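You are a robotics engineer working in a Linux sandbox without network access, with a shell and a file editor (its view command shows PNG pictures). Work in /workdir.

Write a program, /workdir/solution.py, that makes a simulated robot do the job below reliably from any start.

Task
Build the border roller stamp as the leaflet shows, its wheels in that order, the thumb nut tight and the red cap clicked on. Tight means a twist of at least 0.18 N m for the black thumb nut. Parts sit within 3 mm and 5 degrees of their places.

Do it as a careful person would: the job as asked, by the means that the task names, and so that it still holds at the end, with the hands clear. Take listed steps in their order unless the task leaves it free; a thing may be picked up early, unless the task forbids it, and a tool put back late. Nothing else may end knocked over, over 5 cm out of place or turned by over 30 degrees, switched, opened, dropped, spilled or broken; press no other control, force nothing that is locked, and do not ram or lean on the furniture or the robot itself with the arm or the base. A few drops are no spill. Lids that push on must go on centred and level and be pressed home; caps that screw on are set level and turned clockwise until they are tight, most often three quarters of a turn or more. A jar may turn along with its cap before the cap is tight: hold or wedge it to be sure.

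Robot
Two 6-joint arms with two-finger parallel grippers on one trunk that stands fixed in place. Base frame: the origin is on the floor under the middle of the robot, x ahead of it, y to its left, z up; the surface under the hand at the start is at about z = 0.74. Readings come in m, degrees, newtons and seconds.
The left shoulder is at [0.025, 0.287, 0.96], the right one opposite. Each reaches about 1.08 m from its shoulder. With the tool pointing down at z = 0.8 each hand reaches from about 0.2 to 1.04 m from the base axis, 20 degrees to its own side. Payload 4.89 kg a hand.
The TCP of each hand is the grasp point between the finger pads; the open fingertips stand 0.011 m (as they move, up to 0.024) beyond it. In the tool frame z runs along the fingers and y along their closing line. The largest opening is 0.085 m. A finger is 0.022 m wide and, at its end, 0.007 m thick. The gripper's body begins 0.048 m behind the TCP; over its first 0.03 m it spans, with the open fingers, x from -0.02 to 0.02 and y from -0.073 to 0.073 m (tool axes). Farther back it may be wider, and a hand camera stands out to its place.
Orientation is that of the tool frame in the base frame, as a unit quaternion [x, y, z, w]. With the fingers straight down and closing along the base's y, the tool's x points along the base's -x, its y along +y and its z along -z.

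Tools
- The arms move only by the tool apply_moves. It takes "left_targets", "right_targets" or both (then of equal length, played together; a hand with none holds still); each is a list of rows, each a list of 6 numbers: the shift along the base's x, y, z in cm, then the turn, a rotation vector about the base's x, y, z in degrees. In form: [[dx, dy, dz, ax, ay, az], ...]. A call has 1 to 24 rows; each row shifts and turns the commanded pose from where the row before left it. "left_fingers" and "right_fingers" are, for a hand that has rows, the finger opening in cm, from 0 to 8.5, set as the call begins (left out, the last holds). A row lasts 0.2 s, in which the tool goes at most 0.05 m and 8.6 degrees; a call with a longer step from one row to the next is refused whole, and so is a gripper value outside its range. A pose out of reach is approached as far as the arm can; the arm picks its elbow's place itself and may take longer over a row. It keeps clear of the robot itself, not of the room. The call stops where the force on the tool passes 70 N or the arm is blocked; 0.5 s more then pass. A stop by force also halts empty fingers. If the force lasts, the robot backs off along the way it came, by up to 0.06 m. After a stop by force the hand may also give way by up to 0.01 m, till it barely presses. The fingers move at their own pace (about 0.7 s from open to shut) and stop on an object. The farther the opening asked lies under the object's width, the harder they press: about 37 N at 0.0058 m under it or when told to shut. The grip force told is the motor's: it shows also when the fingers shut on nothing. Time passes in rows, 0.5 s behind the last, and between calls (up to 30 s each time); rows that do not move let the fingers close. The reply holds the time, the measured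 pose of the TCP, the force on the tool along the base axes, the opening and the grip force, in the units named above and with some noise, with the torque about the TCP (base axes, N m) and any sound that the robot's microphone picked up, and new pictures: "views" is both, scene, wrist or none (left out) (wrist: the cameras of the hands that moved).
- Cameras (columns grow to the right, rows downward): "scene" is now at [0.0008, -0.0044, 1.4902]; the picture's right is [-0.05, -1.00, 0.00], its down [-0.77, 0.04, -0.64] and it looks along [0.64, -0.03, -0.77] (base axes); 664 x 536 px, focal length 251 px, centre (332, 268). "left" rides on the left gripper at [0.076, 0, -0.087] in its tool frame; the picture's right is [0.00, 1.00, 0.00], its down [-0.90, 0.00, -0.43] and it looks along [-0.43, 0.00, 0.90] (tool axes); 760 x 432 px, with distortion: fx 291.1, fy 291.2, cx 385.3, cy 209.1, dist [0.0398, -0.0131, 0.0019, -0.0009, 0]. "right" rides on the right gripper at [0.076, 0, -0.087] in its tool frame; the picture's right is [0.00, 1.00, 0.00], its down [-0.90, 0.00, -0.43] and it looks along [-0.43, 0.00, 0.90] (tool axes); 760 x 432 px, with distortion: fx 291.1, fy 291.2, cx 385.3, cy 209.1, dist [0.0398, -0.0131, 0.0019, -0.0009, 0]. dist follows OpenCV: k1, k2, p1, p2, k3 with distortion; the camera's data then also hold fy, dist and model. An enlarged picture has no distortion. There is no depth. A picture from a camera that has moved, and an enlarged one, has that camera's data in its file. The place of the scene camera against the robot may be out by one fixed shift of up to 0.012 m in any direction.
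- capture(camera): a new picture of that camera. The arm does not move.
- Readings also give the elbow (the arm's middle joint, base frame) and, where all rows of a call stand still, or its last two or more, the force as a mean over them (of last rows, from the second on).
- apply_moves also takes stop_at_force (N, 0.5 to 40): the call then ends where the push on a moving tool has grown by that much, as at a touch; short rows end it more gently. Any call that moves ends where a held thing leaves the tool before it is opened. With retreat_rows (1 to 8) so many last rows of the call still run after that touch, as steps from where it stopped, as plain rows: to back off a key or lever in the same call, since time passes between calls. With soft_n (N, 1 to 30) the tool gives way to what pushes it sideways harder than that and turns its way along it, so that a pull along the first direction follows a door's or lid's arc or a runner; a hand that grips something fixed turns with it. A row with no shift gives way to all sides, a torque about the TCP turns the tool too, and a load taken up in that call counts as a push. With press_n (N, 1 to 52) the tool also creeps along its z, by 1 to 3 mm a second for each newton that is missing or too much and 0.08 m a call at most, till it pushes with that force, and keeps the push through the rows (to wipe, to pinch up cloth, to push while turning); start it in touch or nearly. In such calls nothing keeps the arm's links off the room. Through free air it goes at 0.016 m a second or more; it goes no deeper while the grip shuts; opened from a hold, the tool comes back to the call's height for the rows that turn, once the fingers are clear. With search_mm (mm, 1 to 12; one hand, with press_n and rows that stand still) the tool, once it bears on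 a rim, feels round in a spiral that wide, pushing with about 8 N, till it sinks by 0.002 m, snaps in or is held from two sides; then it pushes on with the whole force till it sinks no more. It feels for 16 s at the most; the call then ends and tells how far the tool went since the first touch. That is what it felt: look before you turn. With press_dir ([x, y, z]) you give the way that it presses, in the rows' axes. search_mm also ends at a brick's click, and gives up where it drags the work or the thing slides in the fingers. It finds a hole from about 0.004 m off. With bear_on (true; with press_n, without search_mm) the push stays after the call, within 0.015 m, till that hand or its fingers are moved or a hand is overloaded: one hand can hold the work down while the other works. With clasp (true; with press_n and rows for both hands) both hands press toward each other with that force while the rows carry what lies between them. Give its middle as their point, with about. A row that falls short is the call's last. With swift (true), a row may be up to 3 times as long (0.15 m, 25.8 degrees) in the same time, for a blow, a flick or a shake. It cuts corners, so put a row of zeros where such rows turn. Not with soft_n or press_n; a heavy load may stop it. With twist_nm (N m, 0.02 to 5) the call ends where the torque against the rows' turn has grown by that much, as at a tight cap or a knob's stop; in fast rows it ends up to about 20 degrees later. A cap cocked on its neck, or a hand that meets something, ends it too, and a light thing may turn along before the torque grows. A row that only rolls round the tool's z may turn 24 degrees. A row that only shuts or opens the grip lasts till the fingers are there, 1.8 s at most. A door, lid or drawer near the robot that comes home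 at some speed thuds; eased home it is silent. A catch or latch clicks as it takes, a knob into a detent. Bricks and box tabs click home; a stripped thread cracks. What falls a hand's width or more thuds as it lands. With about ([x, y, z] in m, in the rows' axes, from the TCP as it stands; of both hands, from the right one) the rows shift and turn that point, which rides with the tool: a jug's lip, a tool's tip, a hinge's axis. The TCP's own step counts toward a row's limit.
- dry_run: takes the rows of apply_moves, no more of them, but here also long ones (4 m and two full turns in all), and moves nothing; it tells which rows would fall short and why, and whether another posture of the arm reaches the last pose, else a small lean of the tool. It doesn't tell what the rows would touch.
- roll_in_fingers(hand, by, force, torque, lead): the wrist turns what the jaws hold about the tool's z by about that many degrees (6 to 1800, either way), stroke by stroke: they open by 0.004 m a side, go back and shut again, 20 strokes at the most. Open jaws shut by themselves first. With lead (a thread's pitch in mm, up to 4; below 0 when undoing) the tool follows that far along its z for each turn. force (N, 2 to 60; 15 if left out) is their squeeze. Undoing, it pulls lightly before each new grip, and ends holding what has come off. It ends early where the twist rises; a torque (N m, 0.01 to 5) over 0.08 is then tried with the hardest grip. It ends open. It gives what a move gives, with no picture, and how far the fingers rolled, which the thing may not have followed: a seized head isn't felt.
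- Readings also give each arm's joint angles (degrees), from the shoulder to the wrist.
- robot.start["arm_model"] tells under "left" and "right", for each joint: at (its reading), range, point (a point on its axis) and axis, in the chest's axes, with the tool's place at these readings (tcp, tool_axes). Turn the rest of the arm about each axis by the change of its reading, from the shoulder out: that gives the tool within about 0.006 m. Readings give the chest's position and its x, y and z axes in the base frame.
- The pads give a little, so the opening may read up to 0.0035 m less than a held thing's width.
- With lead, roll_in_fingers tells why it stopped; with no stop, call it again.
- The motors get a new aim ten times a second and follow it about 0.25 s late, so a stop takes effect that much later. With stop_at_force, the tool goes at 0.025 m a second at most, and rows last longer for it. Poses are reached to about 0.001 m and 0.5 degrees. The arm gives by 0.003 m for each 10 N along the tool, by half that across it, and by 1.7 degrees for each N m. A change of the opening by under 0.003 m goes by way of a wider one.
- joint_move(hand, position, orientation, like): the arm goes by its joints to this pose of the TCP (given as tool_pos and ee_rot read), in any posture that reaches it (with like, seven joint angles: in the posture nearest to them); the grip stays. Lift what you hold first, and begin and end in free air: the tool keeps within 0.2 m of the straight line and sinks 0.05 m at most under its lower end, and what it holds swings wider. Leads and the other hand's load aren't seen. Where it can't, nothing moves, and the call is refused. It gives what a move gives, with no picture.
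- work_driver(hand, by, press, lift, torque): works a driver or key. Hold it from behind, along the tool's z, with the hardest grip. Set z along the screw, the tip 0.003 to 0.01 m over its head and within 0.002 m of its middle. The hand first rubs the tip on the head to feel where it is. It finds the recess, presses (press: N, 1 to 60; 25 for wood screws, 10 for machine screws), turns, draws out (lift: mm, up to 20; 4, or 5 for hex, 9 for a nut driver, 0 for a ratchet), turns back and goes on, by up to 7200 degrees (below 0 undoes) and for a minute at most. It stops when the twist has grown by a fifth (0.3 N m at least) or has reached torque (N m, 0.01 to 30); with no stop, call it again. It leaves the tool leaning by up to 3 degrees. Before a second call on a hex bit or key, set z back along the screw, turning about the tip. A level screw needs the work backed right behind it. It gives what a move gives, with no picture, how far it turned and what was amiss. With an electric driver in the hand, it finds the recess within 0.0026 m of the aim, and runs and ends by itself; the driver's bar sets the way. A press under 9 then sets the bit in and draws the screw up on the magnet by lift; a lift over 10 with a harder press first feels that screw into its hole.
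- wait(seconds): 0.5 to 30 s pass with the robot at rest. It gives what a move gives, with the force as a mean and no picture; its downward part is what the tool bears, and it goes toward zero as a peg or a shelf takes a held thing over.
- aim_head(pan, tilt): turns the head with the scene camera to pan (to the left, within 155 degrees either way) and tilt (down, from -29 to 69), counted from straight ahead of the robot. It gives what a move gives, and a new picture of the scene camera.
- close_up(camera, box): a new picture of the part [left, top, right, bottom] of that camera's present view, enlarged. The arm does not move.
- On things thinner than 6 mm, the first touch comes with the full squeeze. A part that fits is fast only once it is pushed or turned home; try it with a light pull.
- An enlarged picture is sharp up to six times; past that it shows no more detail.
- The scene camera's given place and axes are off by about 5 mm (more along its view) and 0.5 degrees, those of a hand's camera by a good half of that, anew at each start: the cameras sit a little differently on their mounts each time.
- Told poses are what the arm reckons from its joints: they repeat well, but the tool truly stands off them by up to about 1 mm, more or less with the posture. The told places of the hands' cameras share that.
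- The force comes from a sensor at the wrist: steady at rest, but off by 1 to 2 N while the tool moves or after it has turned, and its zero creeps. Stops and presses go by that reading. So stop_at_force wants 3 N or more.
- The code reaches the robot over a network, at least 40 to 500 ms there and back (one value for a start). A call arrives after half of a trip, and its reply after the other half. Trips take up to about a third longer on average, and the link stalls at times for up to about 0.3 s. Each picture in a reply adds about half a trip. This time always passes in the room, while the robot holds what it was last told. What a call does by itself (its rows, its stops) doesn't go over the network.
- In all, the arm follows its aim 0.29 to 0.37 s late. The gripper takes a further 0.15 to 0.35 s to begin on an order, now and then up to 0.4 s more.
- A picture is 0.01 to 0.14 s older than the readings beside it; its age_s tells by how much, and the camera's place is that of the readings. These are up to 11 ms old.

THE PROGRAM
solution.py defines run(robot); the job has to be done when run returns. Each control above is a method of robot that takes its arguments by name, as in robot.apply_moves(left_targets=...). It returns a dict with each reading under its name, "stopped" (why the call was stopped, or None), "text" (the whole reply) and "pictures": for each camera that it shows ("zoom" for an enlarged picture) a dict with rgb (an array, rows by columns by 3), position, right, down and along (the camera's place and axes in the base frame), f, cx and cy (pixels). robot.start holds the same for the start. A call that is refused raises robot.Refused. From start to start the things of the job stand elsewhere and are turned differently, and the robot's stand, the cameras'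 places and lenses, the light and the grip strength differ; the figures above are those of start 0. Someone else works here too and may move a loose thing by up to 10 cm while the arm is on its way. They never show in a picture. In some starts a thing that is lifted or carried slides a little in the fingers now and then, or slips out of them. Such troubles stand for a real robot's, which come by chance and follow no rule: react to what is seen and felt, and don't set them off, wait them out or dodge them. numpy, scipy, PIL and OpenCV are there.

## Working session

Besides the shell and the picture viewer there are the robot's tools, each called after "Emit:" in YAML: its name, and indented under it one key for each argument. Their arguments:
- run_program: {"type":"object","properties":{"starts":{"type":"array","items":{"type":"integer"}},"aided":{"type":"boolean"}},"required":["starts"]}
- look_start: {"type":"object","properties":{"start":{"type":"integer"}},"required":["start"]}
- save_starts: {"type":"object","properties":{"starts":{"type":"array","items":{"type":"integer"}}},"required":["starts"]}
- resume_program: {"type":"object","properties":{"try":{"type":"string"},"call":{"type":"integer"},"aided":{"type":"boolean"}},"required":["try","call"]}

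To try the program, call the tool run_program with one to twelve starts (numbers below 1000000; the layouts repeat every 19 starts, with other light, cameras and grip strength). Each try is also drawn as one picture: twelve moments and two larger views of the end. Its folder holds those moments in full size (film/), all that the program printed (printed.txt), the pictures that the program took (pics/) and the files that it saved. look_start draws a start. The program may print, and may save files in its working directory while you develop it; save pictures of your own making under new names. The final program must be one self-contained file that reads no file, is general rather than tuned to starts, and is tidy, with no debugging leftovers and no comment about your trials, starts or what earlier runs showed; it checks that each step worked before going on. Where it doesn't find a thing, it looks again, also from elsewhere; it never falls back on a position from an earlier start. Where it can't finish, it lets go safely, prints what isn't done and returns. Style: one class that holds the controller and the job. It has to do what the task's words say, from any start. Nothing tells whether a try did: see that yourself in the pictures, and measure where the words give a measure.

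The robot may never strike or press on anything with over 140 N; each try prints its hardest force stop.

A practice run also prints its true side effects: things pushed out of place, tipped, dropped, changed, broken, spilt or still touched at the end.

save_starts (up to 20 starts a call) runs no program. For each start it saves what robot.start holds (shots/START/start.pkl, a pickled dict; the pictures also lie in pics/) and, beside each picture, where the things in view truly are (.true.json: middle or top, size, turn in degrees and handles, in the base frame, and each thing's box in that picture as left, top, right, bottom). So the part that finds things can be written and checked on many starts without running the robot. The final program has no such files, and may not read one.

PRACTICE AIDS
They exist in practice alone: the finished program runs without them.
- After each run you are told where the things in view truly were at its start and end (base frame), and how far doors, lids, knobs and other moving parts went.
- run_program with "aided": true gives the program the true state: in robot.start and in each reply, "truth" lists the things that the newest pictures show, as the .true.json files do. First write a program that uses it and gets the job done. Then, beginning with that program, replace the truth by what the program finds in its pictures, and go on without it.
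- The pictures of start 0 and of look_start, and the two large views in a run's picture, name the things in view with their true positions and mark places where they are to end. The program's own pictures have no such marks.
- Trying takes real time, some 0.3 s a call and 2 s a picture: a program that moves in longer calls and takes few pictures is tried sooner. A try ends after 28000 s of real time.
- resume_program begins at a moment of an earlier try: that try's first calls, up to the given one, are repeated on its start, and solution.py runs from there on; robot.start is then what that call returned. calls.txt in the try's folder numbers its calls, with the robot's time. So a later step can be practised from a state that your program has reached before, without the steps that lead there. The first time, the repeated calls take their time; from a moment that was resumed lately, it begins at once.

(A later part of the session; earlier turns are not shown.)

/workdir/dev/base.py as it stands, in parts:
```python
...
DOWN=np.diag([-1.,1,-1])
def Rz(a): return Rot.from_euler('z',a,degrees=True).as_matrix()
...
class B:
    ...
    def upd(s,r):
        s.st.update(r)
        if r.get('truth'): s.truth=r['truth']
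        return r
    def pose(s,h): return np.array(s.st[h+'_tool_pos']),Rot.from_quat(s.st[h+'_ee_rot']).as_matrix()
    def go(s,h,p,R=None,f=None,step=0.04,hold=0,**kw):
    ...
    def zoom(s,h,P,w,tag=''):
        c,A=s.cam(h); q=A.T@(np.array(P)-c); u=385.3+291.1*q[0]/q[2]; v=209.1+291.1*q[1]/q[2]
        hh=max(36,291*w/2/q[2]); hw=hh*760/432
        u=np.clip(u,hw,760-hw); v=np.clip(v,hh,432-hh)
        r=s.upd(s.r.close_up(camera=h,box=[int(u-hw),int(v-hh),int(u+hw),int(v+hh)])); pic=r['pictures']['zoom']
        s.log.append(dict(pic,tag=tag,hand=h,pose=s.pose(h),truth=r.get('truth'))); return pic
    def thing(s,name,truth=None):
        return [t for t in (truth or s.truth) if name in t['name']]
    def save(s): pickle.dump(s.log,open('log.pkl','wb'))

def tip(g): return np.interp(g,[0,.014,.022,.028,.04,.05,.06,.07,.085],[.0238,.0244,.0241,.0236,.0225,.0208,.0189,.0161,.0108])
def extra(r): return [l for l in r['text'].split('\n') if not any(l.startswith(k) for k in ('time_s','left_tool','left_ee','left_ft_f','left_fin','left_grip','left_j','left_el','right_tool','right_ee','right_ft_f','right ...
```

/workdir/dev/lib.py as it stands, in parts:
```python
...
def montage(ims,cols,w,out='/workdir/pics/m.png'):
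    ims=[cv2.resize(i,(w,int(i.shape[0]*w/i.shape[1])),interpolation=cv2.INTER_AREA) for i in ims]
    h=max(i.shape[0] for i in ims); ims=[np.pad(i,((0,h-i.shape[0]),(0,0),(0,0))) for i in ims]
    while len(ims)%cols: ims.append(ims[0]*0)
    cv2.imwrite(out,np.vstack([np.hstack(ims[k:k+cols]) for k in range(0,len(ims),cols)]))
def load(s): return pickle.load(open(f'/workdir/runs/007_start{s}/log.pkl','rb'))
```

```bash
cd /workdir && cat dev/lib.py dev/base.py dev/e5.py dev/t_cal.py dev/mont.py show_truth.py
```

```text
import pickle,glob,sys,time
for _f in sorted(glob.glob('/workdir/src/[a-y]*.py')): exec(compile(open(_f).read(),_f,'exec'))
np.set_printoptions(precision=2,suppress=True,linewidth=200)
def kind(n):
    for k,v in (('wheel','wheel'),('spacer','spacer'),('ink roller','roller'),('bridge','bridge'),('nut','nut'),('cap','cap'),('frame','frame'),('board','board'),('leaflet','leaflet')):
        if k in n: return v
def true_pose(t):
    k=kind(t['name']); c=np.array(t['centre']); R=turn(UP,t['yaw']+(90 if k=='board' else 0))
    if k=='frame': return pose_of(np.r_[c[:2],t['foot_top_z'][0]]-R[:,0]*0.0815,R)
    if k=='board': return pose_of(np.r_[c[:2],0.74],R)
    return pose_of(c-R@shape_of(k).middle,R)
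def draw(view,shape,pose,im=None,col=(0,255,0)):
    im=view.rgb[...,::-1].copy() if im is None else im
    p,t,w=visible_edges(shape,pose,view)
    for u in project(view,carry(pose,p)): cv2.circle(im,(int(round(u[0])),int(round(u[1]))),1,col,-1)
    return im
def montage(ims,cols,w,out='/workdir/pics/m.png'):
    ims=[cv2.resize(i,(w,int(i.shape[0]*w/i.shape[1])),interpolation=cv2.INTER_AREA) for i in ims]
    h=max(i.shape[0] for i in ims); ims=[np.pad(i,((0,h-i.shape[0]),(0,0),(0,0))) for i in ims]
    while len(ims)%cols: ims.append(ims[0]*0)
    cv2.imwrite(out,np.vstack([np.hstack(ims[k:k+cols]) for k in range(0,len(ims),cols)]))
def load(s): return pickle.load(open(f'/workdir/runs/007_start{s}/log.pkl','rb'))
import numpy as np, cv2, pickle, time
from scipy.spatial.transform import Rotation as Rot
np.set_printoptions(precision=4,suppress=True,linewidth=200)
DOWN=np.diag([-1.,1,-1])
def Rz(a): return Rot.from_euler('z',a,degrees=True).as_matrix()
def Ry(a): return Rot.from_euler('y',a,degrees=True).as_matrix()
def Rx(a): return Rot.from_euler('x',a,degrees=True).as_matrix()
class B:
    def __init__(s,robot):
        s.r=robot; s.st=dict(robot.start); s.truth=robot.start.get('truth'); s.log=[]; s.cmd={h:s.pose(h) for h in ('left','right')}
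    def upd(s,r):
        s.st.update(r)
        if r.get('truth'): s.truth=r['truth']
        return r
    def pose(s,h): return np.array(s.st[h+'_tool_pos']),Rot.from_quat(s.st[h+'_ee_rot']).as_matrix()
    def go(s,h,p,R=None,f=None,step=0.04,hold=0,**kw):
        p0,R0=s.cmd[h]
        if R is None: R=R0
        d=np.array(p)-p0; rv=Rot.from_matrix(R@R0.T).as_rotvec(degrees=True)
        n=int(max(1,np.ceil(np.linalg.norm(d)/step),np.ceil(np.linalg.norm(rv)/8.)))
        rows=[list(np.r_[d*100/n,rv/n])]*n+[[0]*6]*hold
        while rows:
            a={h+'_targets':[[float(x) for x in r] for r in rows[:24]]}
            if f is not None: a[h+'_fingers']=f
            r=s.upd(s.r.apply_moves(**a,**kw)); rows=rows[24:]
            if r['stopped']: break
        p1,R1=s.pose(h)
        s.cmd[h]=(np.array(p,float),R)
        if r['stopped'] and "row's line" in r['stopped']: s.cmd[h]=(p0+d*((p1-p0)@d)/(d@d),R)
        elif r['stopped'] or 'press_n' in kw or 'soft_n' in kw: s.cmd[h]=(p1,R1)
        print('go',h,np.array(p),'err mm',(p1-p)*1000,'rot',Rot.from_matrix(R1@R.T).as_rotvec(degrees=True).round(2),'F',r[h+'_ft_force'],'gap',r[h+'_finger_gap'],r[h+'_grip_force'],(r['stopped'] or '')[:70],'t',r['time_s'])
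        return r
    def cam(s,h):
        p,R=s.pose(h); a=np.radians(25.5)
        return p+R@[.076,0,-.087], R@np.array([[0,1,0],[-np.cos(a),0,-np.sin(a)],[-np.sin(a),0,np.cos(a)]]).T
    def cap(s,h,tag=''):
        r=s.upd(s.r.capture(camera=h)); pic=r['pictures'][h]
        s.log.append(dict(pic,tag=tag,hand=h,pose=s.pose(h) if h!='scene' else None,truth=r.get('truth'))); return pic
    def zoom(s,h,P,w,tag=''):
        c,A=s.cam(h); q=A.T@(np.array(P)-c); u=385.3+291.1*q[0]/q[2]; v=209.1+291.1*q[1]/q[2]
        hh=max(36,291*w/2/q[2]); hw=hh*760/432
        u=np.clip(u,hw,760-hw); v=np.clip(v,hh,432-hh)
        r=s.upd(s.r.close_up(camera=h,box=[int(u-hw),int(v-hh),int(u+hw),int(v+hh)])); pic=r['pictures']['zoom']
        s.log.append(dict(pic,tag=tag,hand=h,pose=s.pose(h),truth=r.get('truth'))); return pic
    def thing(s,name,truth=None):
        return [t for t in (truth or s.truth) if name in t['name']]
    def save(s): pickle.dump(s.log,open('log.pkl','wb'))

def tip(g): return np.interp(g,[0,.014,.022,.028,.04,.05,.06,.07,.085],[.0238,.0244,.0241,.0236,.0225,.0208,.0189,.0161,.0108])
def extra(r): return [l for l in r['text'].split('\n') if not any(l.startswith(k) for k in ('time_s','left_tool','left_ee','left_ft_f','left_fin','left_grip','left_j','left_el','right_tool','right_ee','right_ft_f','right_fin','right_grip','right_j','right_el','chest','head'))]
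def run(robot):
    b=B(robot); T=b.truth
    park={'left':[0.36,0.44,1.0],'right':[0.36,-0.44,1.0]}
    for h in park: b.go(h,park[h],DOWN,step=0.049)
    sc=b.cap('scene','scene')
    def szoom(P,tag):
        q=(np.array(P)-sc['position'])@np.array([sc['right'],sc['down'],sc['along']]).T
        uv=q[:,:2]/q[:,2:]*sc['f']+[sc['cx'],sc['cy']]
        box=[int(x) for x in np.r_[uv.min(0),uv.max(0)]]
        r=robot.close_up(camera='scene',box=box)
        b.log.append(dict(r['pictures']['zoom'],tag=tag,hand='scene',truth=r.get('truth'),box=box)); return r
    for x0,x1 in ((0.30,0.66),(0.60,1.02)):
        for y0,y1 in ((-0.58,-0.16),(-0.21,0.21),(0.16,0.58)):
            szoom([[x,y,0.75] for x in (x0,x1) for y in (y0,y1)],'tile')
    bd=b.thing('board',T)[0]['centre']
    szoom([[bd[0]+0.16,bd[1]-0.3,0.74],[bd[0]+0.16,bd[1]+0.3,0.74],[bd[0]+0.36,bd[1]-0.3,1.04],[bd[0]+0.36,bd[1]+0.3,1.04]],'leaflet')
    T=b.log[0]['truth']
    parts=[t for t in T if not any(k in t['name'] for k in ('frame','board','leaflet'))]
    def cur(t):
        c=[x for x in b.truth if x['name']==t['name']]
        return min(c,key=lambda x:np.linalg.norm(np.array(x['centre'])-t['centre'])) if c else t
    fr=b.thing('frame',T)[0]; ro=b.thing('ink roller',T)[0]
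    for h,sg in (('left',1),('right',-1)):
        w=min(b.thing('wheel',T),key=lambda t:np.linalg.norm(np.array(t['centre'][:2])-[0.55,0.2*sg]))
        P=np.array(w['centre'])
        b.go(h,[P[0],P[1],0.89],DOWN,step=0.049); b.cap(h,'calwide'); w=cur(w); P=np.array(w['centre'])
        for yaw,pitch,roll,q in ((0,0,0,(0,-0.03,0.24)),(70,0,0,(0.11,-0.02,0.24)),(70,20,0,(0,-0.09,0.24)),(0,0,0,(0,0,0.38)),(0,-20,0,(0,0.02,0.27)),(-70,0,0,(-0.11,-0.02,0.24)),(-110,0,0,(0,-0.03,0.24))):
            R=Rz(yaw*sg)@Ry(pitch)@Rx(roll)@DOWN; a=np.radians(25.5)
            A=np.array([[0,1,0],[-np.cos(a),0,-np.sin(a)],[-np.sin(a),0,np.cos(a)]]).T
            p=P-R@(A@q+[.076,0,-.087]); p[2]=max(p[2],0.89)
            b.go(h,p,R,step=0.049,hold=1); b.zoom(h,P,0.075,'cal '+w['name'])
        for t in parts:
            if (t['centre'][1]>-0.02)!=(h=='left'): continue
            P=np.array(t['centre']); z=0.89 if 'ink roller' not in t['name'] else 0.93
            b.go(h,[P[0],P[1],z],DOWN,step=0.049); b.cap(h,'wide '+t['name']); t=cur(t); P=np.array(t['centre']); fr=cur(fr); ro=cur(ro)
            b.log[-1]['target']=t
            b.zoom(h,P,max(t['size'])+0.025,'hover '+t['name']); b.log[-1]['target']=t
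            ax=np.array(fr['centre'])-Rz(fr['yaw'])[:,0]*0.06
            tall=[ax]+([] if 'ink roller' in t['name'] else [np.array(ro['centre'])])
            if all(np.linalg.norm((x-P+[0.03,0,0])[:2])>0.125 for x in tall):
                b.go(h,[P[0],P[1],t['foot_top_z'][1]+0.04],DOWN,step=0.049,f=t['size'][1]*100+1.4)
                b.zoom(h,P,max(t['size'])+0.015,'pre '+t['name']); b.log[-1]['target']=t; b.log[-1]['gap']=b.st[h+'_finger_gap']
                b.go(h,[P[0],P[1],z],DOWN,step=0.049,f=8.5)
        fr=cur(fr); ax=np.array(fr['centre'])-Rz(fr['yaw'])[:,0]*0.06; c=np.array(fr['centre']); c[2]=0.77
        b.go(h,[c[0],c[1],0.93],DOWN,step=0.049); b.zoom(h,c,0.25,'frame0')
        for yaw,off in ((0,0.0),(-70*sg,0.04)):
            R=Rz(yaw)@DOWN
            b.go(h,np.r_[ax[:2],0.90]-R[:,0]*off,R,step=0.049); b.zoom(h,ax,0.11,'frame1')
        b.go(h,park[h],DOWN,step=0.049)
    b.save()
from lib import *
C={}
for s in range(8):
    L=load(s)
    for h in HANDS:
        V=[l for l in L if l['hand']==h and l['tag'].startswith('cal ')]
        t=[x for x in V[0]['truth'] if x['name']==V[0]['tag'][4:]][0]
        sh=shape_of('wheel'); told=[];seen=[];sup=[];P=true_pose(t); t0=time.time()
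        for l in V:
            v=view_of(l); best=(None,0)
            for dx,dy in [(0,0),(4,0),(-4,0),(0,4),(0,-4),(6,6),(6,-6),(-6,6),(-6,-6)]:
                p,q=fit(sh,shifted(P,np.array([dx,dy,0])*MM),[v],(20,20,1,9,9,9),6*MM)
                p,q=fit(sh,p,[v],(20,20,1,9,9,9))
                if q>best[1]: best=(p,q)
                if q>0.7: break
            P=p=best[0]; told.append(v.told); seen.append(carry(inverse(v.told)@p,[0,0,0.01])); sup.append(best[1])
        c,m=camera_correction(told,seen); C[s,h]=c
        W=np.array([carry(a@c,b) for a,b in zip(told,seen)])
        print(s,h,t['tilt'],'sup',np.array(sup),'rot',Rotation.from_matrix(c[:3,:3]).as_rotvec(degrees=True),'t',c[:3,3]/MM,'miss %.2f'%(m/MM),'err',(W.mean(0)-t['centre']-P[:3,2]*0.005)/MM,'dz',(W[:,2]-W[:,2].mean())/MM)
pickle.dump(C,open('/workdir/dev/cal.pkl','wb'))
import sys,cv2,numpy as np
# usage: mont.py out cols width files...
out,cols,w=sys.argv[1],int(sys.argv[2]),int(sys.argv[3]); ims=[]
for f in sys.argv[4:]:
    i=cv2.imread(f); i=cv2.resize(i,(w,int(i.shape[0]*w/i.shape[1])),interpolation=cv2.INTER_AREA)
    cv2.putText(i,f.split('/')[-1][:-4],(3,14),0,0.45,(0,255,255),1); ims.append(i)
h=max(i.shape[0] for i in ims); ims=[np.pad(i,((0,h-i.shape[0]),(0,0),(0,0))) for i in ims]
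while len(ims)%cols: ims.append(ims[0]*0)
cv2.imwrite(out,np.vstack([np.hstack(ims[k:k+cols]) for k in range(0,len(ims),cols)]))
import json,sys
for s in sys.argv[1:]:
    print('--- start',s)
    seen=[]
    for c in ['scene','left','right']:
        for t in json.load(open(f'shots/{s}/pics/000_{c}.true.json'))['things']:
            k=(t['name'],tuple(t['centre']))
            if k in seen: continue
            seen.append(k)
            print(f"{t['name']:22s}",t['centre'],t['size'],t['yaw'],t['tilt'],t['foot_top_z'], {k:v for k,v in t.items() if k not in('name','centre','size','yaw','tilt','foot_top_z','box')} or '')
```

View /workdir/start0/pics/000_scene.png

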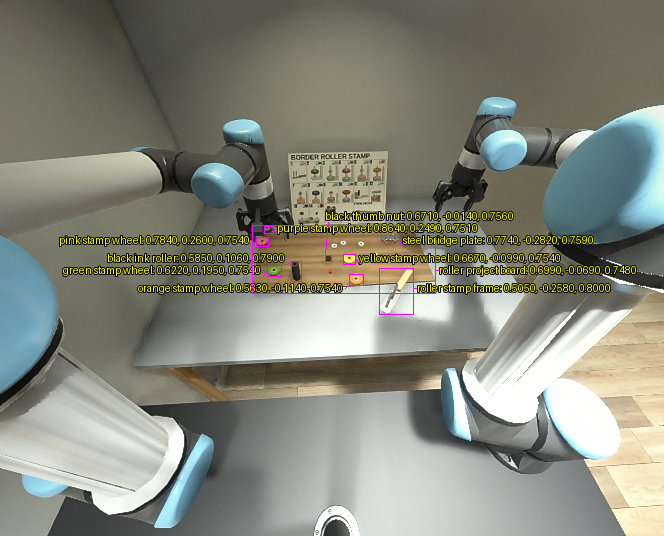

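```bash
cd /workdir/dev && cat > t_show.py <<'E'
from lib import *
ims=[]
for s in (0,1):
    L=load(s)
    ims+=[l['rgb'][...,::-1] for l in L if l['tag'] in('scene','tile','leaflet')]
    print([(l['rgb'].shape,round(l['f'])) for l in L if l['tag'] in('scene','tile','leaflet')])
montage(ims,4,480)
E
python3 t_show.py; cd ..; python3 show_truth.py 1 | head -20
```

```text
[((536, 664, 3), 251), ((536, 664, 3), 1110), ((536, 664, 3), 1198), ((536, 664, 3), 1089), ((536, 664, 3), 1400), ((536, 664, 3), 1514), ((536, 664, 3), 1377), ((536, 664, 3), 1133)]
[((536, 664, 3), 286), ((536, 664, 3), 1090), ((536, 664, 3), 1201), ((536, 664, 3), 1123), ((536, 664, 3), 1385), ((536, 664, 3), 1506), ((536, 664, 3), 1395), ((536, 664, 3), 1130)]
--- start 1
roller stamp frame     [0.755, 0.028, 0.802] [0.207, 0.04, 0.107] -89.0 0 [0.749, 0.855] 
green stamp wheel      [0.414, 0.078, 0.745] [0.05, 0.05, 0.01] -28.0 0 [0.74, 0.75] 
white spacer ring      [0.708, -0.316, 0.753] [0.022, 0.022, 0.008] 58.0 0 [0.749, 0.757] 
pink stamp wheel       [0.707, 0.307, 0.754] [0.05, 0.05, 0.01] -8.0 0 [0.749, 0.759] 
white spacer ring      [0.664, -0.024, 0.753] [0.022, 0.022, 0.008] -168.0 0 [0.749, 0.757] 
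yellow stamp wheel     [0.61, 0.065, 0.754] [0.05, 0.05, 0.01] -165.0 0 [0.749, 0.759] 
white spacer ring      [0.538, -0.02, 0.744] [0.022, 0.022, 0.008] -146.0 0 [0.74, 0.748] 
purple stamp wheel     [0.709, 0.408, 0.745] [0.05, 0.05, 0.01] -60.0 0 [0.74, 0.75] 
white spacer ring      [0.454, -0.219, 0.744] [0.022, 0.022, 0.008] -147.0 0 [0.74, 0.748] 
orange stamp wheel     [0.755, -0.128, 0.754] [0.05, 0.05, 0.01] 46.0 0 [0.749, 0.759] 
black ink roller       [0.775, 0.261, 0.79] [0.028, 0.028, 0.082] 32.0 0 [0.749, 0.831] 
steel bridge plate     [0.78, -0.23, 0.759] [0.072, 0.028, 0.005] -90.0 0 [0.757, 0.762] 
black thumb nut        [0.883, -0.286, 0.753] [0.026, 0.026, 0.014] -94.0 90 [0.739, 0.767] 
red axle cap           [0.686, -0.363, 0.745] [0.014, 0.014, 0.011] -162.0 0 [0.74, 0.751] 
roller project board   [0.71, -0.015, 0.748] [0.68, 0.32, 0.017] -90.0 0 [0.74, 0.757] 
```

View /workdir/pics/m.png

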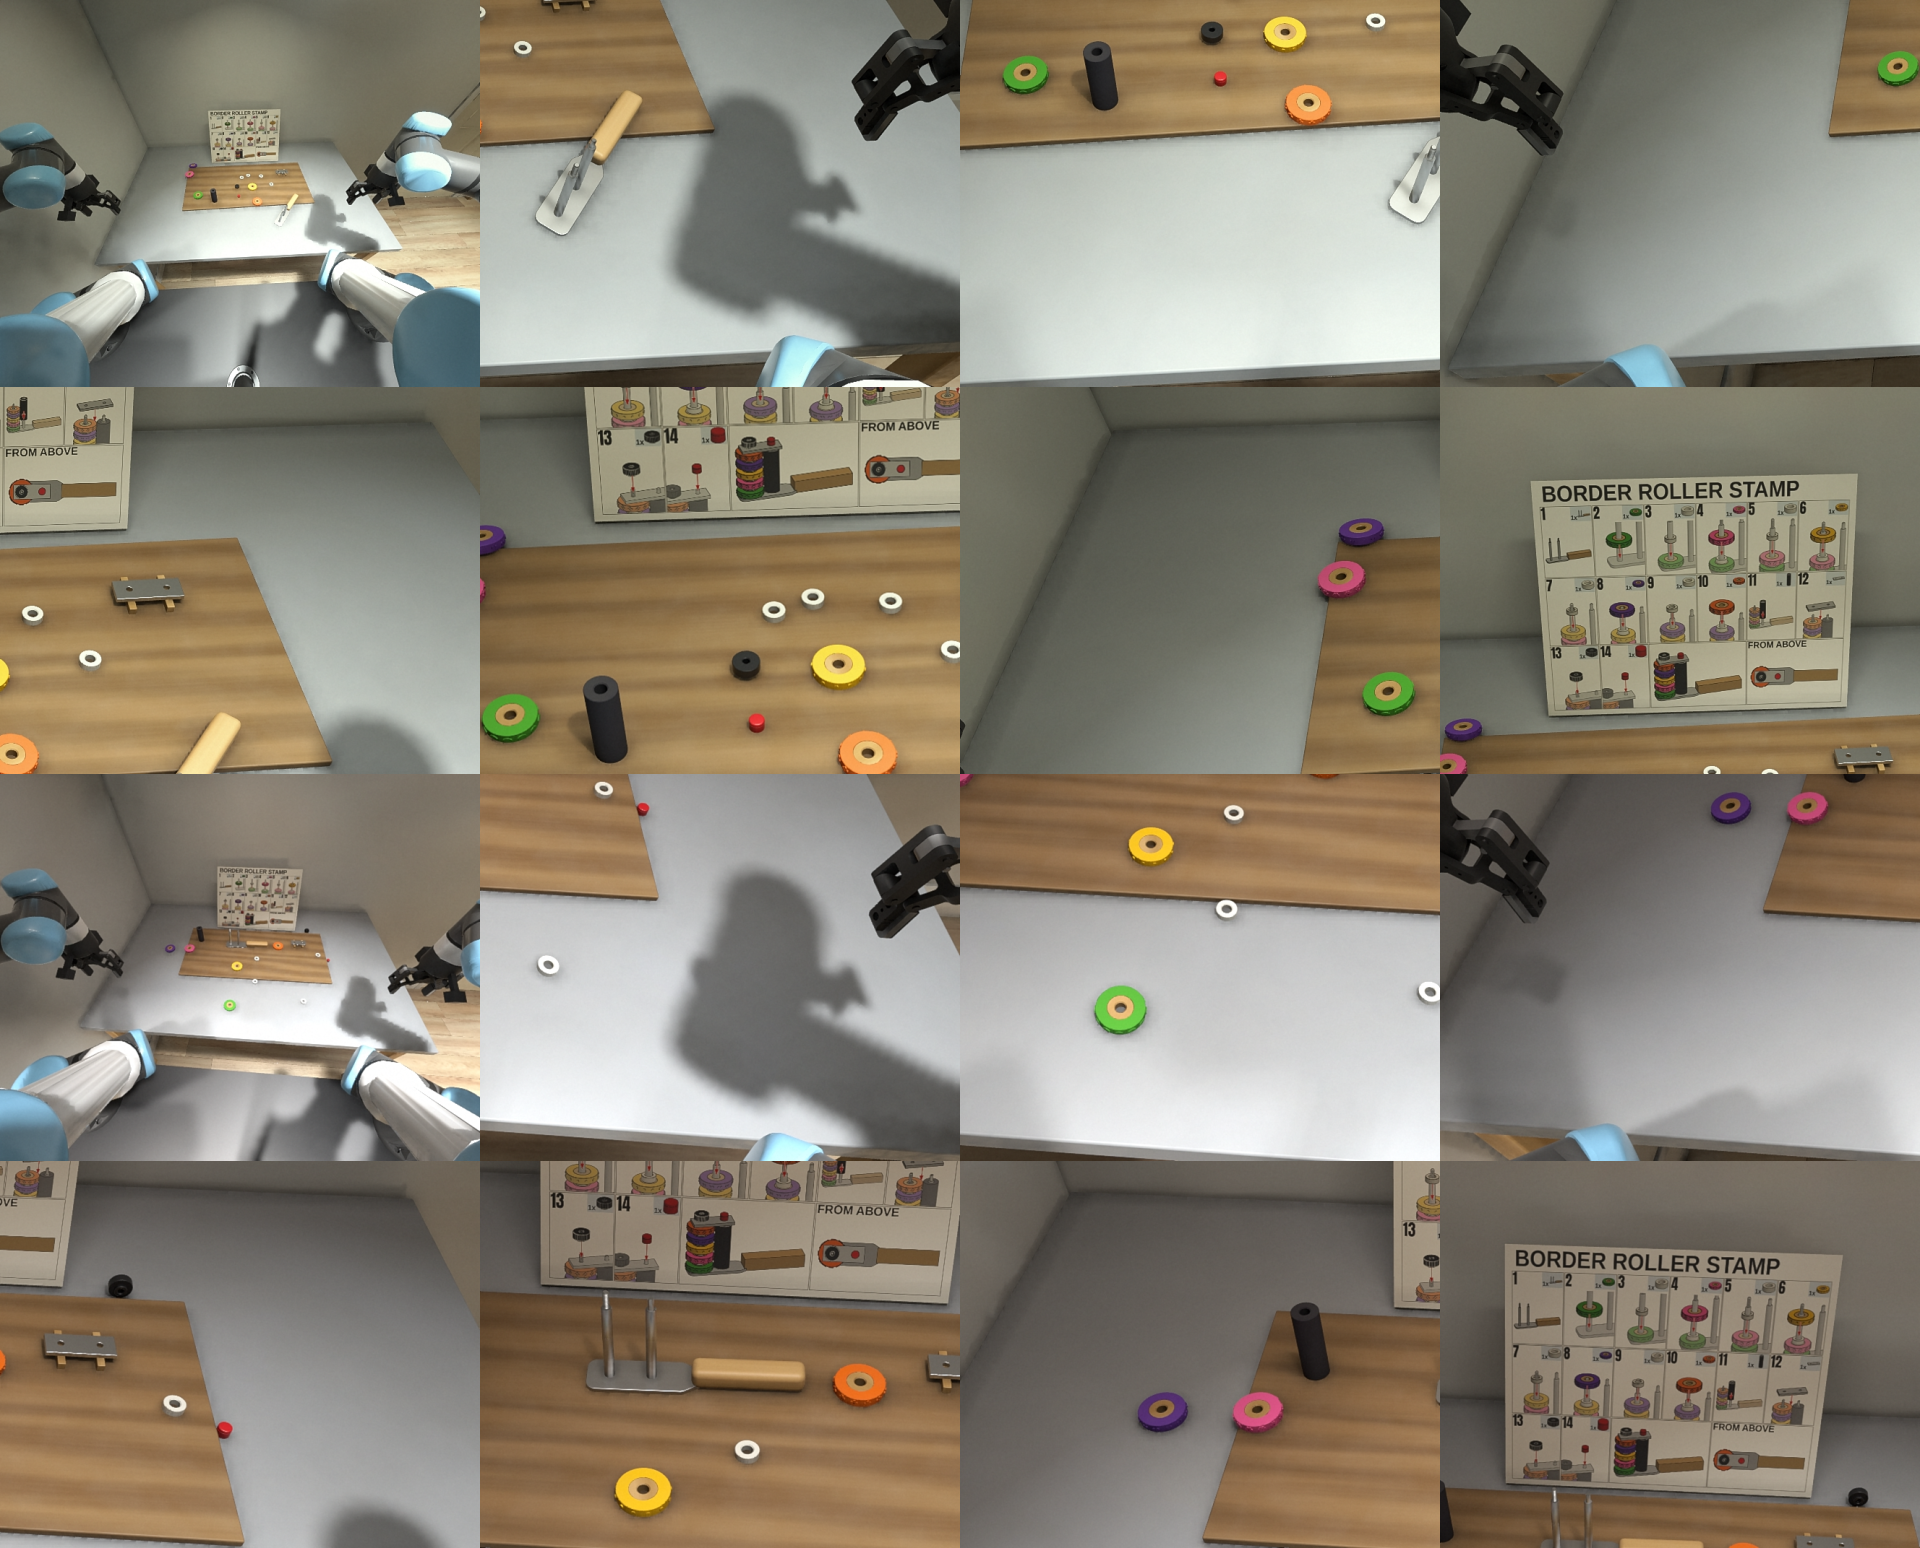

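```bash
cd /workdir && cat dev/e4.py; wc -l runs/006_start4/calls.txt; cut -c1-170 runs/006_start4/calls.txt | tail -28; tail -c 1500 runs/006_start4/printed.txt; python3 show_truth.py 4 | grep -E "frame|cap|nut"
```

```text
def run(robot):
    b=B(robot)
    A=np.array([0.6388,-0.003]); top=0.8555; h='right'
    R=Rz(90)@DOWN
    def tr():
        b.zoom(h,[A[0],A[1],0.85],0.05)
        print('   TRUTH',[(x['name'],x['centre'],x['yaw'],x['tilt']) for x in b.truth if any(k in x['name'] for k in('frame','nut','cap'))])
    c=[0.785,-0.325]; w=0.026; foot=0.749
    z=foot+0.003+tip(w); drop=z-foot
    b.go(h,[c[0],c[1],0.93],R,f=w*100+1.4)
    b.go(h,[c[0],c[1],z+0.012],R)
    b.go(h,[c[0],c[1],z],R,stop_at_force=5)
    b.go(h,b.cmd[h][0],R,f=w*100-0.6)
    b.go(h,[c[0],c[1],top+drop+0.02],R)
    b.go(h,[A[0],A[1],top+drop+0.02],R)
    b.go(h,[A[0],A[1],top+drop+0.004],R)
    tr()
    r=b.go(h,[A[0],A[1],top+drop-0.012],R,step=0.001,stop_at_force=3)
    print('depth',top+drop-b.pose(h)[0][2]); tr()
    r=b.go(h,b.cmd[h][0],R,hold=5,press_n=4); print(extra(r)); print('depth',top+drop-b.pose(h)[0][2])
    r=b.upd(robot.apply_moves(right_targets=[[0,0,0,0,0,-15]]*12,press_n=4,twist_nm=0.15)); print(extra(r),r['right_tool_pos']); tr()
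    for k in range(4):
        r=b.upd(robot.roll_in_fingers(hand=h,by=720 if k==0 else 1440,lead=1.0,torque=0.08)); print(r['text']); tr()
    b.save()
178 runs/006_start4/calls.txt
151 245.7 s apply_moves
152 263.0 s apply_moves
153 264.1 s apply_moves
154 264.2 s capture
155 265.5 s apply_moves
156 266.7 s apply_moves
157 266.7 s close_up
158 269.3 s apply_moves
159 270.8 s apply_moves
160 272.0 s apply_moves
161 273.6 s apply_moves
162 275.1 s apply_moves
163 277.6 s apply_moves
164 278.6 s apply_moves
165 278.6 s close_up
166 282.4 s apply_moves
167 282.4 s close_up
168 284.4 s apply_moves
169 288.3 s apply_moves
170 288.3 s close_up
171 340.6 s roll_in_fingers
172 340.7 s close_up
173 407.0 s roll_in_fingers
174 407.0 s close_up
175 445.0 s roll_in_fingers
176 445.1 s close_up
177 457.7 s roll_in_fingers
178 457.8 s close_up
29, -0.3061, 1.2991]
chest position: [-0.0001, 0.0, 0.96]
chest axes: [[1.0, 0.0, 0.0], [0.0, 1.0, 0.0], [0.0, 0.0, 1.0]]
head pan, tilt: [4.5, 52.1]
fingers rolled: 303.0
strokes: 4
stopped: the twist at the wrist rose to the torque asked for
   TRUTH [('roller stamp frame', [0.63, -0.083, 0.802], -98.0, 0), ('black thumb nut', [0.641, -0.003, 0.849], -98.0, 0), ('red axle cap', [0.365, -0.261, 0.745], 43.0, 0)]
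time_s: 457.7
left_tool_pos: [0.5002, 0.3497, 0.9502]
left_ee_rot: [0.708, 0.707, 0.002, 0.003]
left_ft_force: [-0.1, 0.1, -0.8]
left_mean force: [-0.01, 0.1, -0.73]
left_ft_torque: [0.01, -0.03, 0.0]
left_finger_gap: 0.0381
left_grip_force: 0.0
left_joint angles: [-8.5, -2.4, 0.0, 121.9, 119.9, 89.8, -98.6]
left_elbow: [0.0429, 0.4099, 1.385]
right_tool_pos: [0.6404, -0.0025, 0.8716]
right_ee_rot: [0.423, 0.906, 0.001, -0.002]
right_ft_force: [2.5, 2.4, 1.6]
right_mean force: [2.39, 2.29, 1.43]
right_ft_torque: [-0.41, 0.24, -0.03]
right_finger_gap: 0.0384
right_grip_force: 0.1
right_joint angles: [24.9, 37.2, 0.0, 81.0, 118.1, 89.8, 74.8]
right_elbow: [0.29, -0.3061, 1.2991]
chest position: [-0.0001, 0.0, 0.96]
chest axes: [[1.0, 0.0, 0.0], [0.0, 1.0, 0.0], [0.0, 0.0, 1.0]]
head pan, tilt: [4.5, 52.1]
fingers rolled: 0.0
strokes: 2
stopped: the twist at the wrist rose to the torque asked for
   TRUTH [('roller stamp frame', [0.627, -0.083, 0.802], -100.0, 0), ('black thumb nut', [0.641, -0.003, 0.849], -100.0, 0), ('red axle cap', [0.365, -0.261, 0.745], 43.0, 0)]
roller stamp frame     [0.64, -0.086, 0.802] [0.207, 0.04, 0.107] -90.0 0 [0.749, 0.855] 
black thumb nut        [0.785, -0.325, 0.756] [0.026, 0.026, 0.014] -86.0 0 [0.749, 0.763] 
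red axle cap           [0.365, -0.261, 0.745] [0.014, 0.014, 0.011] 43.0 0 [0.74, 0.751] 
```

```bash
cd /workdir && cat > dev/e6.py <<'E'
def run(robot):
    b=B(robot); h='right'
    import builtins,functools
    out=open('dev.txt','w')
    def P(*a): builtins.print(*a,file=out); out.flush()
    globals()['print']=P
    A=np.array([0.641,-0.003])
    def tr(at=None):
        b.zoom(h,at if at is not None else [A[0],A[1],0.85],0.09)
        P('   TRUTH',[(x['name'][-5:],x['centre'],x['yaw'],x['tilt']) for x in b.truth if any(k in x['name'] for k in('frame','nut','cap'))])
    def show(r): P('  z',r['right_tool_pos'],'j6',r['right_joint angles'][6],'F',r.get('right_mean force'),'T',r['right_ft_torque'],'gap',r['right_finger_gap'],r['right_grip_force'],[e for e in extra(r) if 'torque:' not in e and 'mean' not in e],r['time_s'])
    Z=[[0]*6]
    show(b.upd(robot.apply_moves(right_targets=[[0,0,0,0,0,20]]*5+Z*3)))
    show(b.upd(robot.apply_moves(right_targets=Z*4,right_fingers=0)))
    show(b.upd(robot.apply_moves(right_targets=Z*8,press_n=25))); tr()
    t0=b.st['right_ft_torque'][2]
    for k in range(12):
        r=b.upd(robot.apply_moves(right_targets=Z*4+[[0,0,0,0,0,-2]]*5+Z*3,press_n=25)); show(r); tr()
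        if abs(r['right_ft_torque'][2]-t0)>0.45: break
    show(b.upd(robot.wait(seconds=1)))
    show(b.upd(robot.apply_moves(right_targets=Z*4,right_fingers=4))); tr()
    b.cmd[h]=b.pose(h); p,R=b.pose(h)
    b.go(h,p+[0,0,0.05]); tr()
    fr=b.thing('frame')[0]; X=Rz(fr['yaw'])[:2,0]; nut=b.thing('nut')[0]; S=np.array(nut['centre'][:2])+0.04*X
    R=Rz(fr['yaw']+180)@DOWN
    c=[0.365,-0.261]; w=0.014; foot=0.74; z=foot+0.003+tip(w); drop=z-foot; top=0.849
    b.go(h,[c[0],c[1],0.93],R,f=2.8); b.go(h,[c[0],c[1],z+0.012],R); b.go(h,[c[0],c[1],z],R,stop_at_force=5); b.go(h,b.cmd[h][0],R,f=0)
    b.go(h,[c[0],c[1],top+drop+0.03],R); b.go(h,[S[0],S[1],top+drop+0.03],R); b.go(h,[S[0],S[1],top+drop+0.004],R,hold=2); at=np.r_[S,0.85]; tr(at)
    r=b.go(h,[S[0],S[1],top+drop-0.012],R,step=0.001,stop_at_force=3); P('depth',top+drop-b.pose(h)[0][2]); tr(at)
    for n in (4,8,12,16,20,25,30):
        r=b.upd(robot.apply_moves(right_targets=Z*8,press_n=n)); P(n,'depth',top+drop-b.pose(h)[0][2]); show(r); tr(at)
    P(sorted(r.keys()))
    b.cmd[h]=b.pose(h); b.go(h,b.cmd[h][0],R,f=3); b.go(h,b.cmd[h][0]+[0,0,0.05],R); tr(at)
    H=S+0.05*X; R=Rz(fr['yaw']+180)@DOWN; z=0.749+0.002+tip(0.025)
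    b.go(h,[H[0],H[1],0.93],R,f=4); b.go(h,[H[0],H[1],z],R,stop_at_force=6); b.go(h,b.cmd[h][0],R,f=0,hold=2); tr()
    r=b.go(h,b.cmd[h][0]+[0,0,0.04],R,step=0.01,hold=3); show(r); tr()
    R2=Rz(-45)@R
    b.go(h,b.cmd[h][0]+[0.0,-0.10,0],R2,step=0.02); b.go(h,b.cmd[h][0]+[0,0,-0.045],R2,stop_at_force=5); b.go(h,b.cmd[h][0],R2,f=4); b.go(h,b.cmd[h][0]+[0,0,0.16],R2); tr()
    b.save()
E
cat dev/base.py dev/e6.py > solution.py
```

```text
(no output)
```

Emit:
resume_program:
  try: "006_start4"
  call: 178
  aided: true

```text
start 4: the program ran to its end; ended at 568 s after 71 calls; force stops 0; side effects: none; picture: runs/008_start4/film.png
truly, at the start (base frame, m): roller stamp frame middle [0.64, -0.086, 0.802], turned -90.0 degrees; green stamp wheel middle [0.709, -0.049, 0.754], turned -69.0 degrees; white spacer ring middle [0.529, -0.106, 0.753], turned 156.0 degrees; pink stamp wheel middle [0.531, 0.139, 0.754], turned -66.0 degrees; white spacer ring middle [0.744, -0.112, 0.753], turned 93.0 degrees; yellow stamp wheel middle [0.679, 0.12, 0.754], turned -165.0 degrees; white spacer ring middle [0.636, 0.047, 0.753], turned -20.0 degrees; purple stamp wheel middle [0.536, -0.013, 0.754], turned -54.0 degrees; white spacer ring middle [0.771, -0.207, 0.753], turned 20.0 degrees; orange stamp wheel middle [0.608, 0.335, 0.745], turned 162.0 degrees; black ink roller middle [0.815, 0.317, 0.781], turned 102.0 degrees; steel bridge plate middle [0.73, -0.28, 0.759], turned -90.0 degrees; black thumb nut middle [0.785, -0.325, 0.756], turned -86.0 degrees; red axle cap middle [0.365, -0.261, 0.745], turned 43.0 degrees; roller project board middle [0.66, -0.065, 0.748], turned -90.0 degrees
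truly, at the end (base frame, m): roller stamp frame middle [0.567, -0.135, 0.802], turned 154.0 degrees; green stamp wheel middle [0.64, -0.171, 0.759], turned 173.0 degrees; pink stamp wheel middle [0.64, -0.171, 0.777], turned 176.0 degrees; yellow stamp wheel middle [0.64, -0.171, 0.795], turned 78.0 degrees; purple stamp wheel middle [0.508, -0.006, 0.754], turned -56.0 degrees; orange stamp wheel middle [0.64, -0.171, 0.82], turned 44.0 degrees; black ink roller middle [0.604, -0.153, 0.795], turned -17.0 degrees; steel bridge plate middle [0.622, -0.162, 0.84], turned 154.0 degrees; black thumb nut middle [0.64, -0.171, 0.849], turned 122.0 degrees; red axle cap middle [0.604, -0.154, 0.848], turned 0.0 degrees; roller project board middle [0.66, -0.065, 0.748], turned -90.0 degrees; roller stamp leaflet middle [0.935, -0.065, 0.873], turned -90.0 degrees
```

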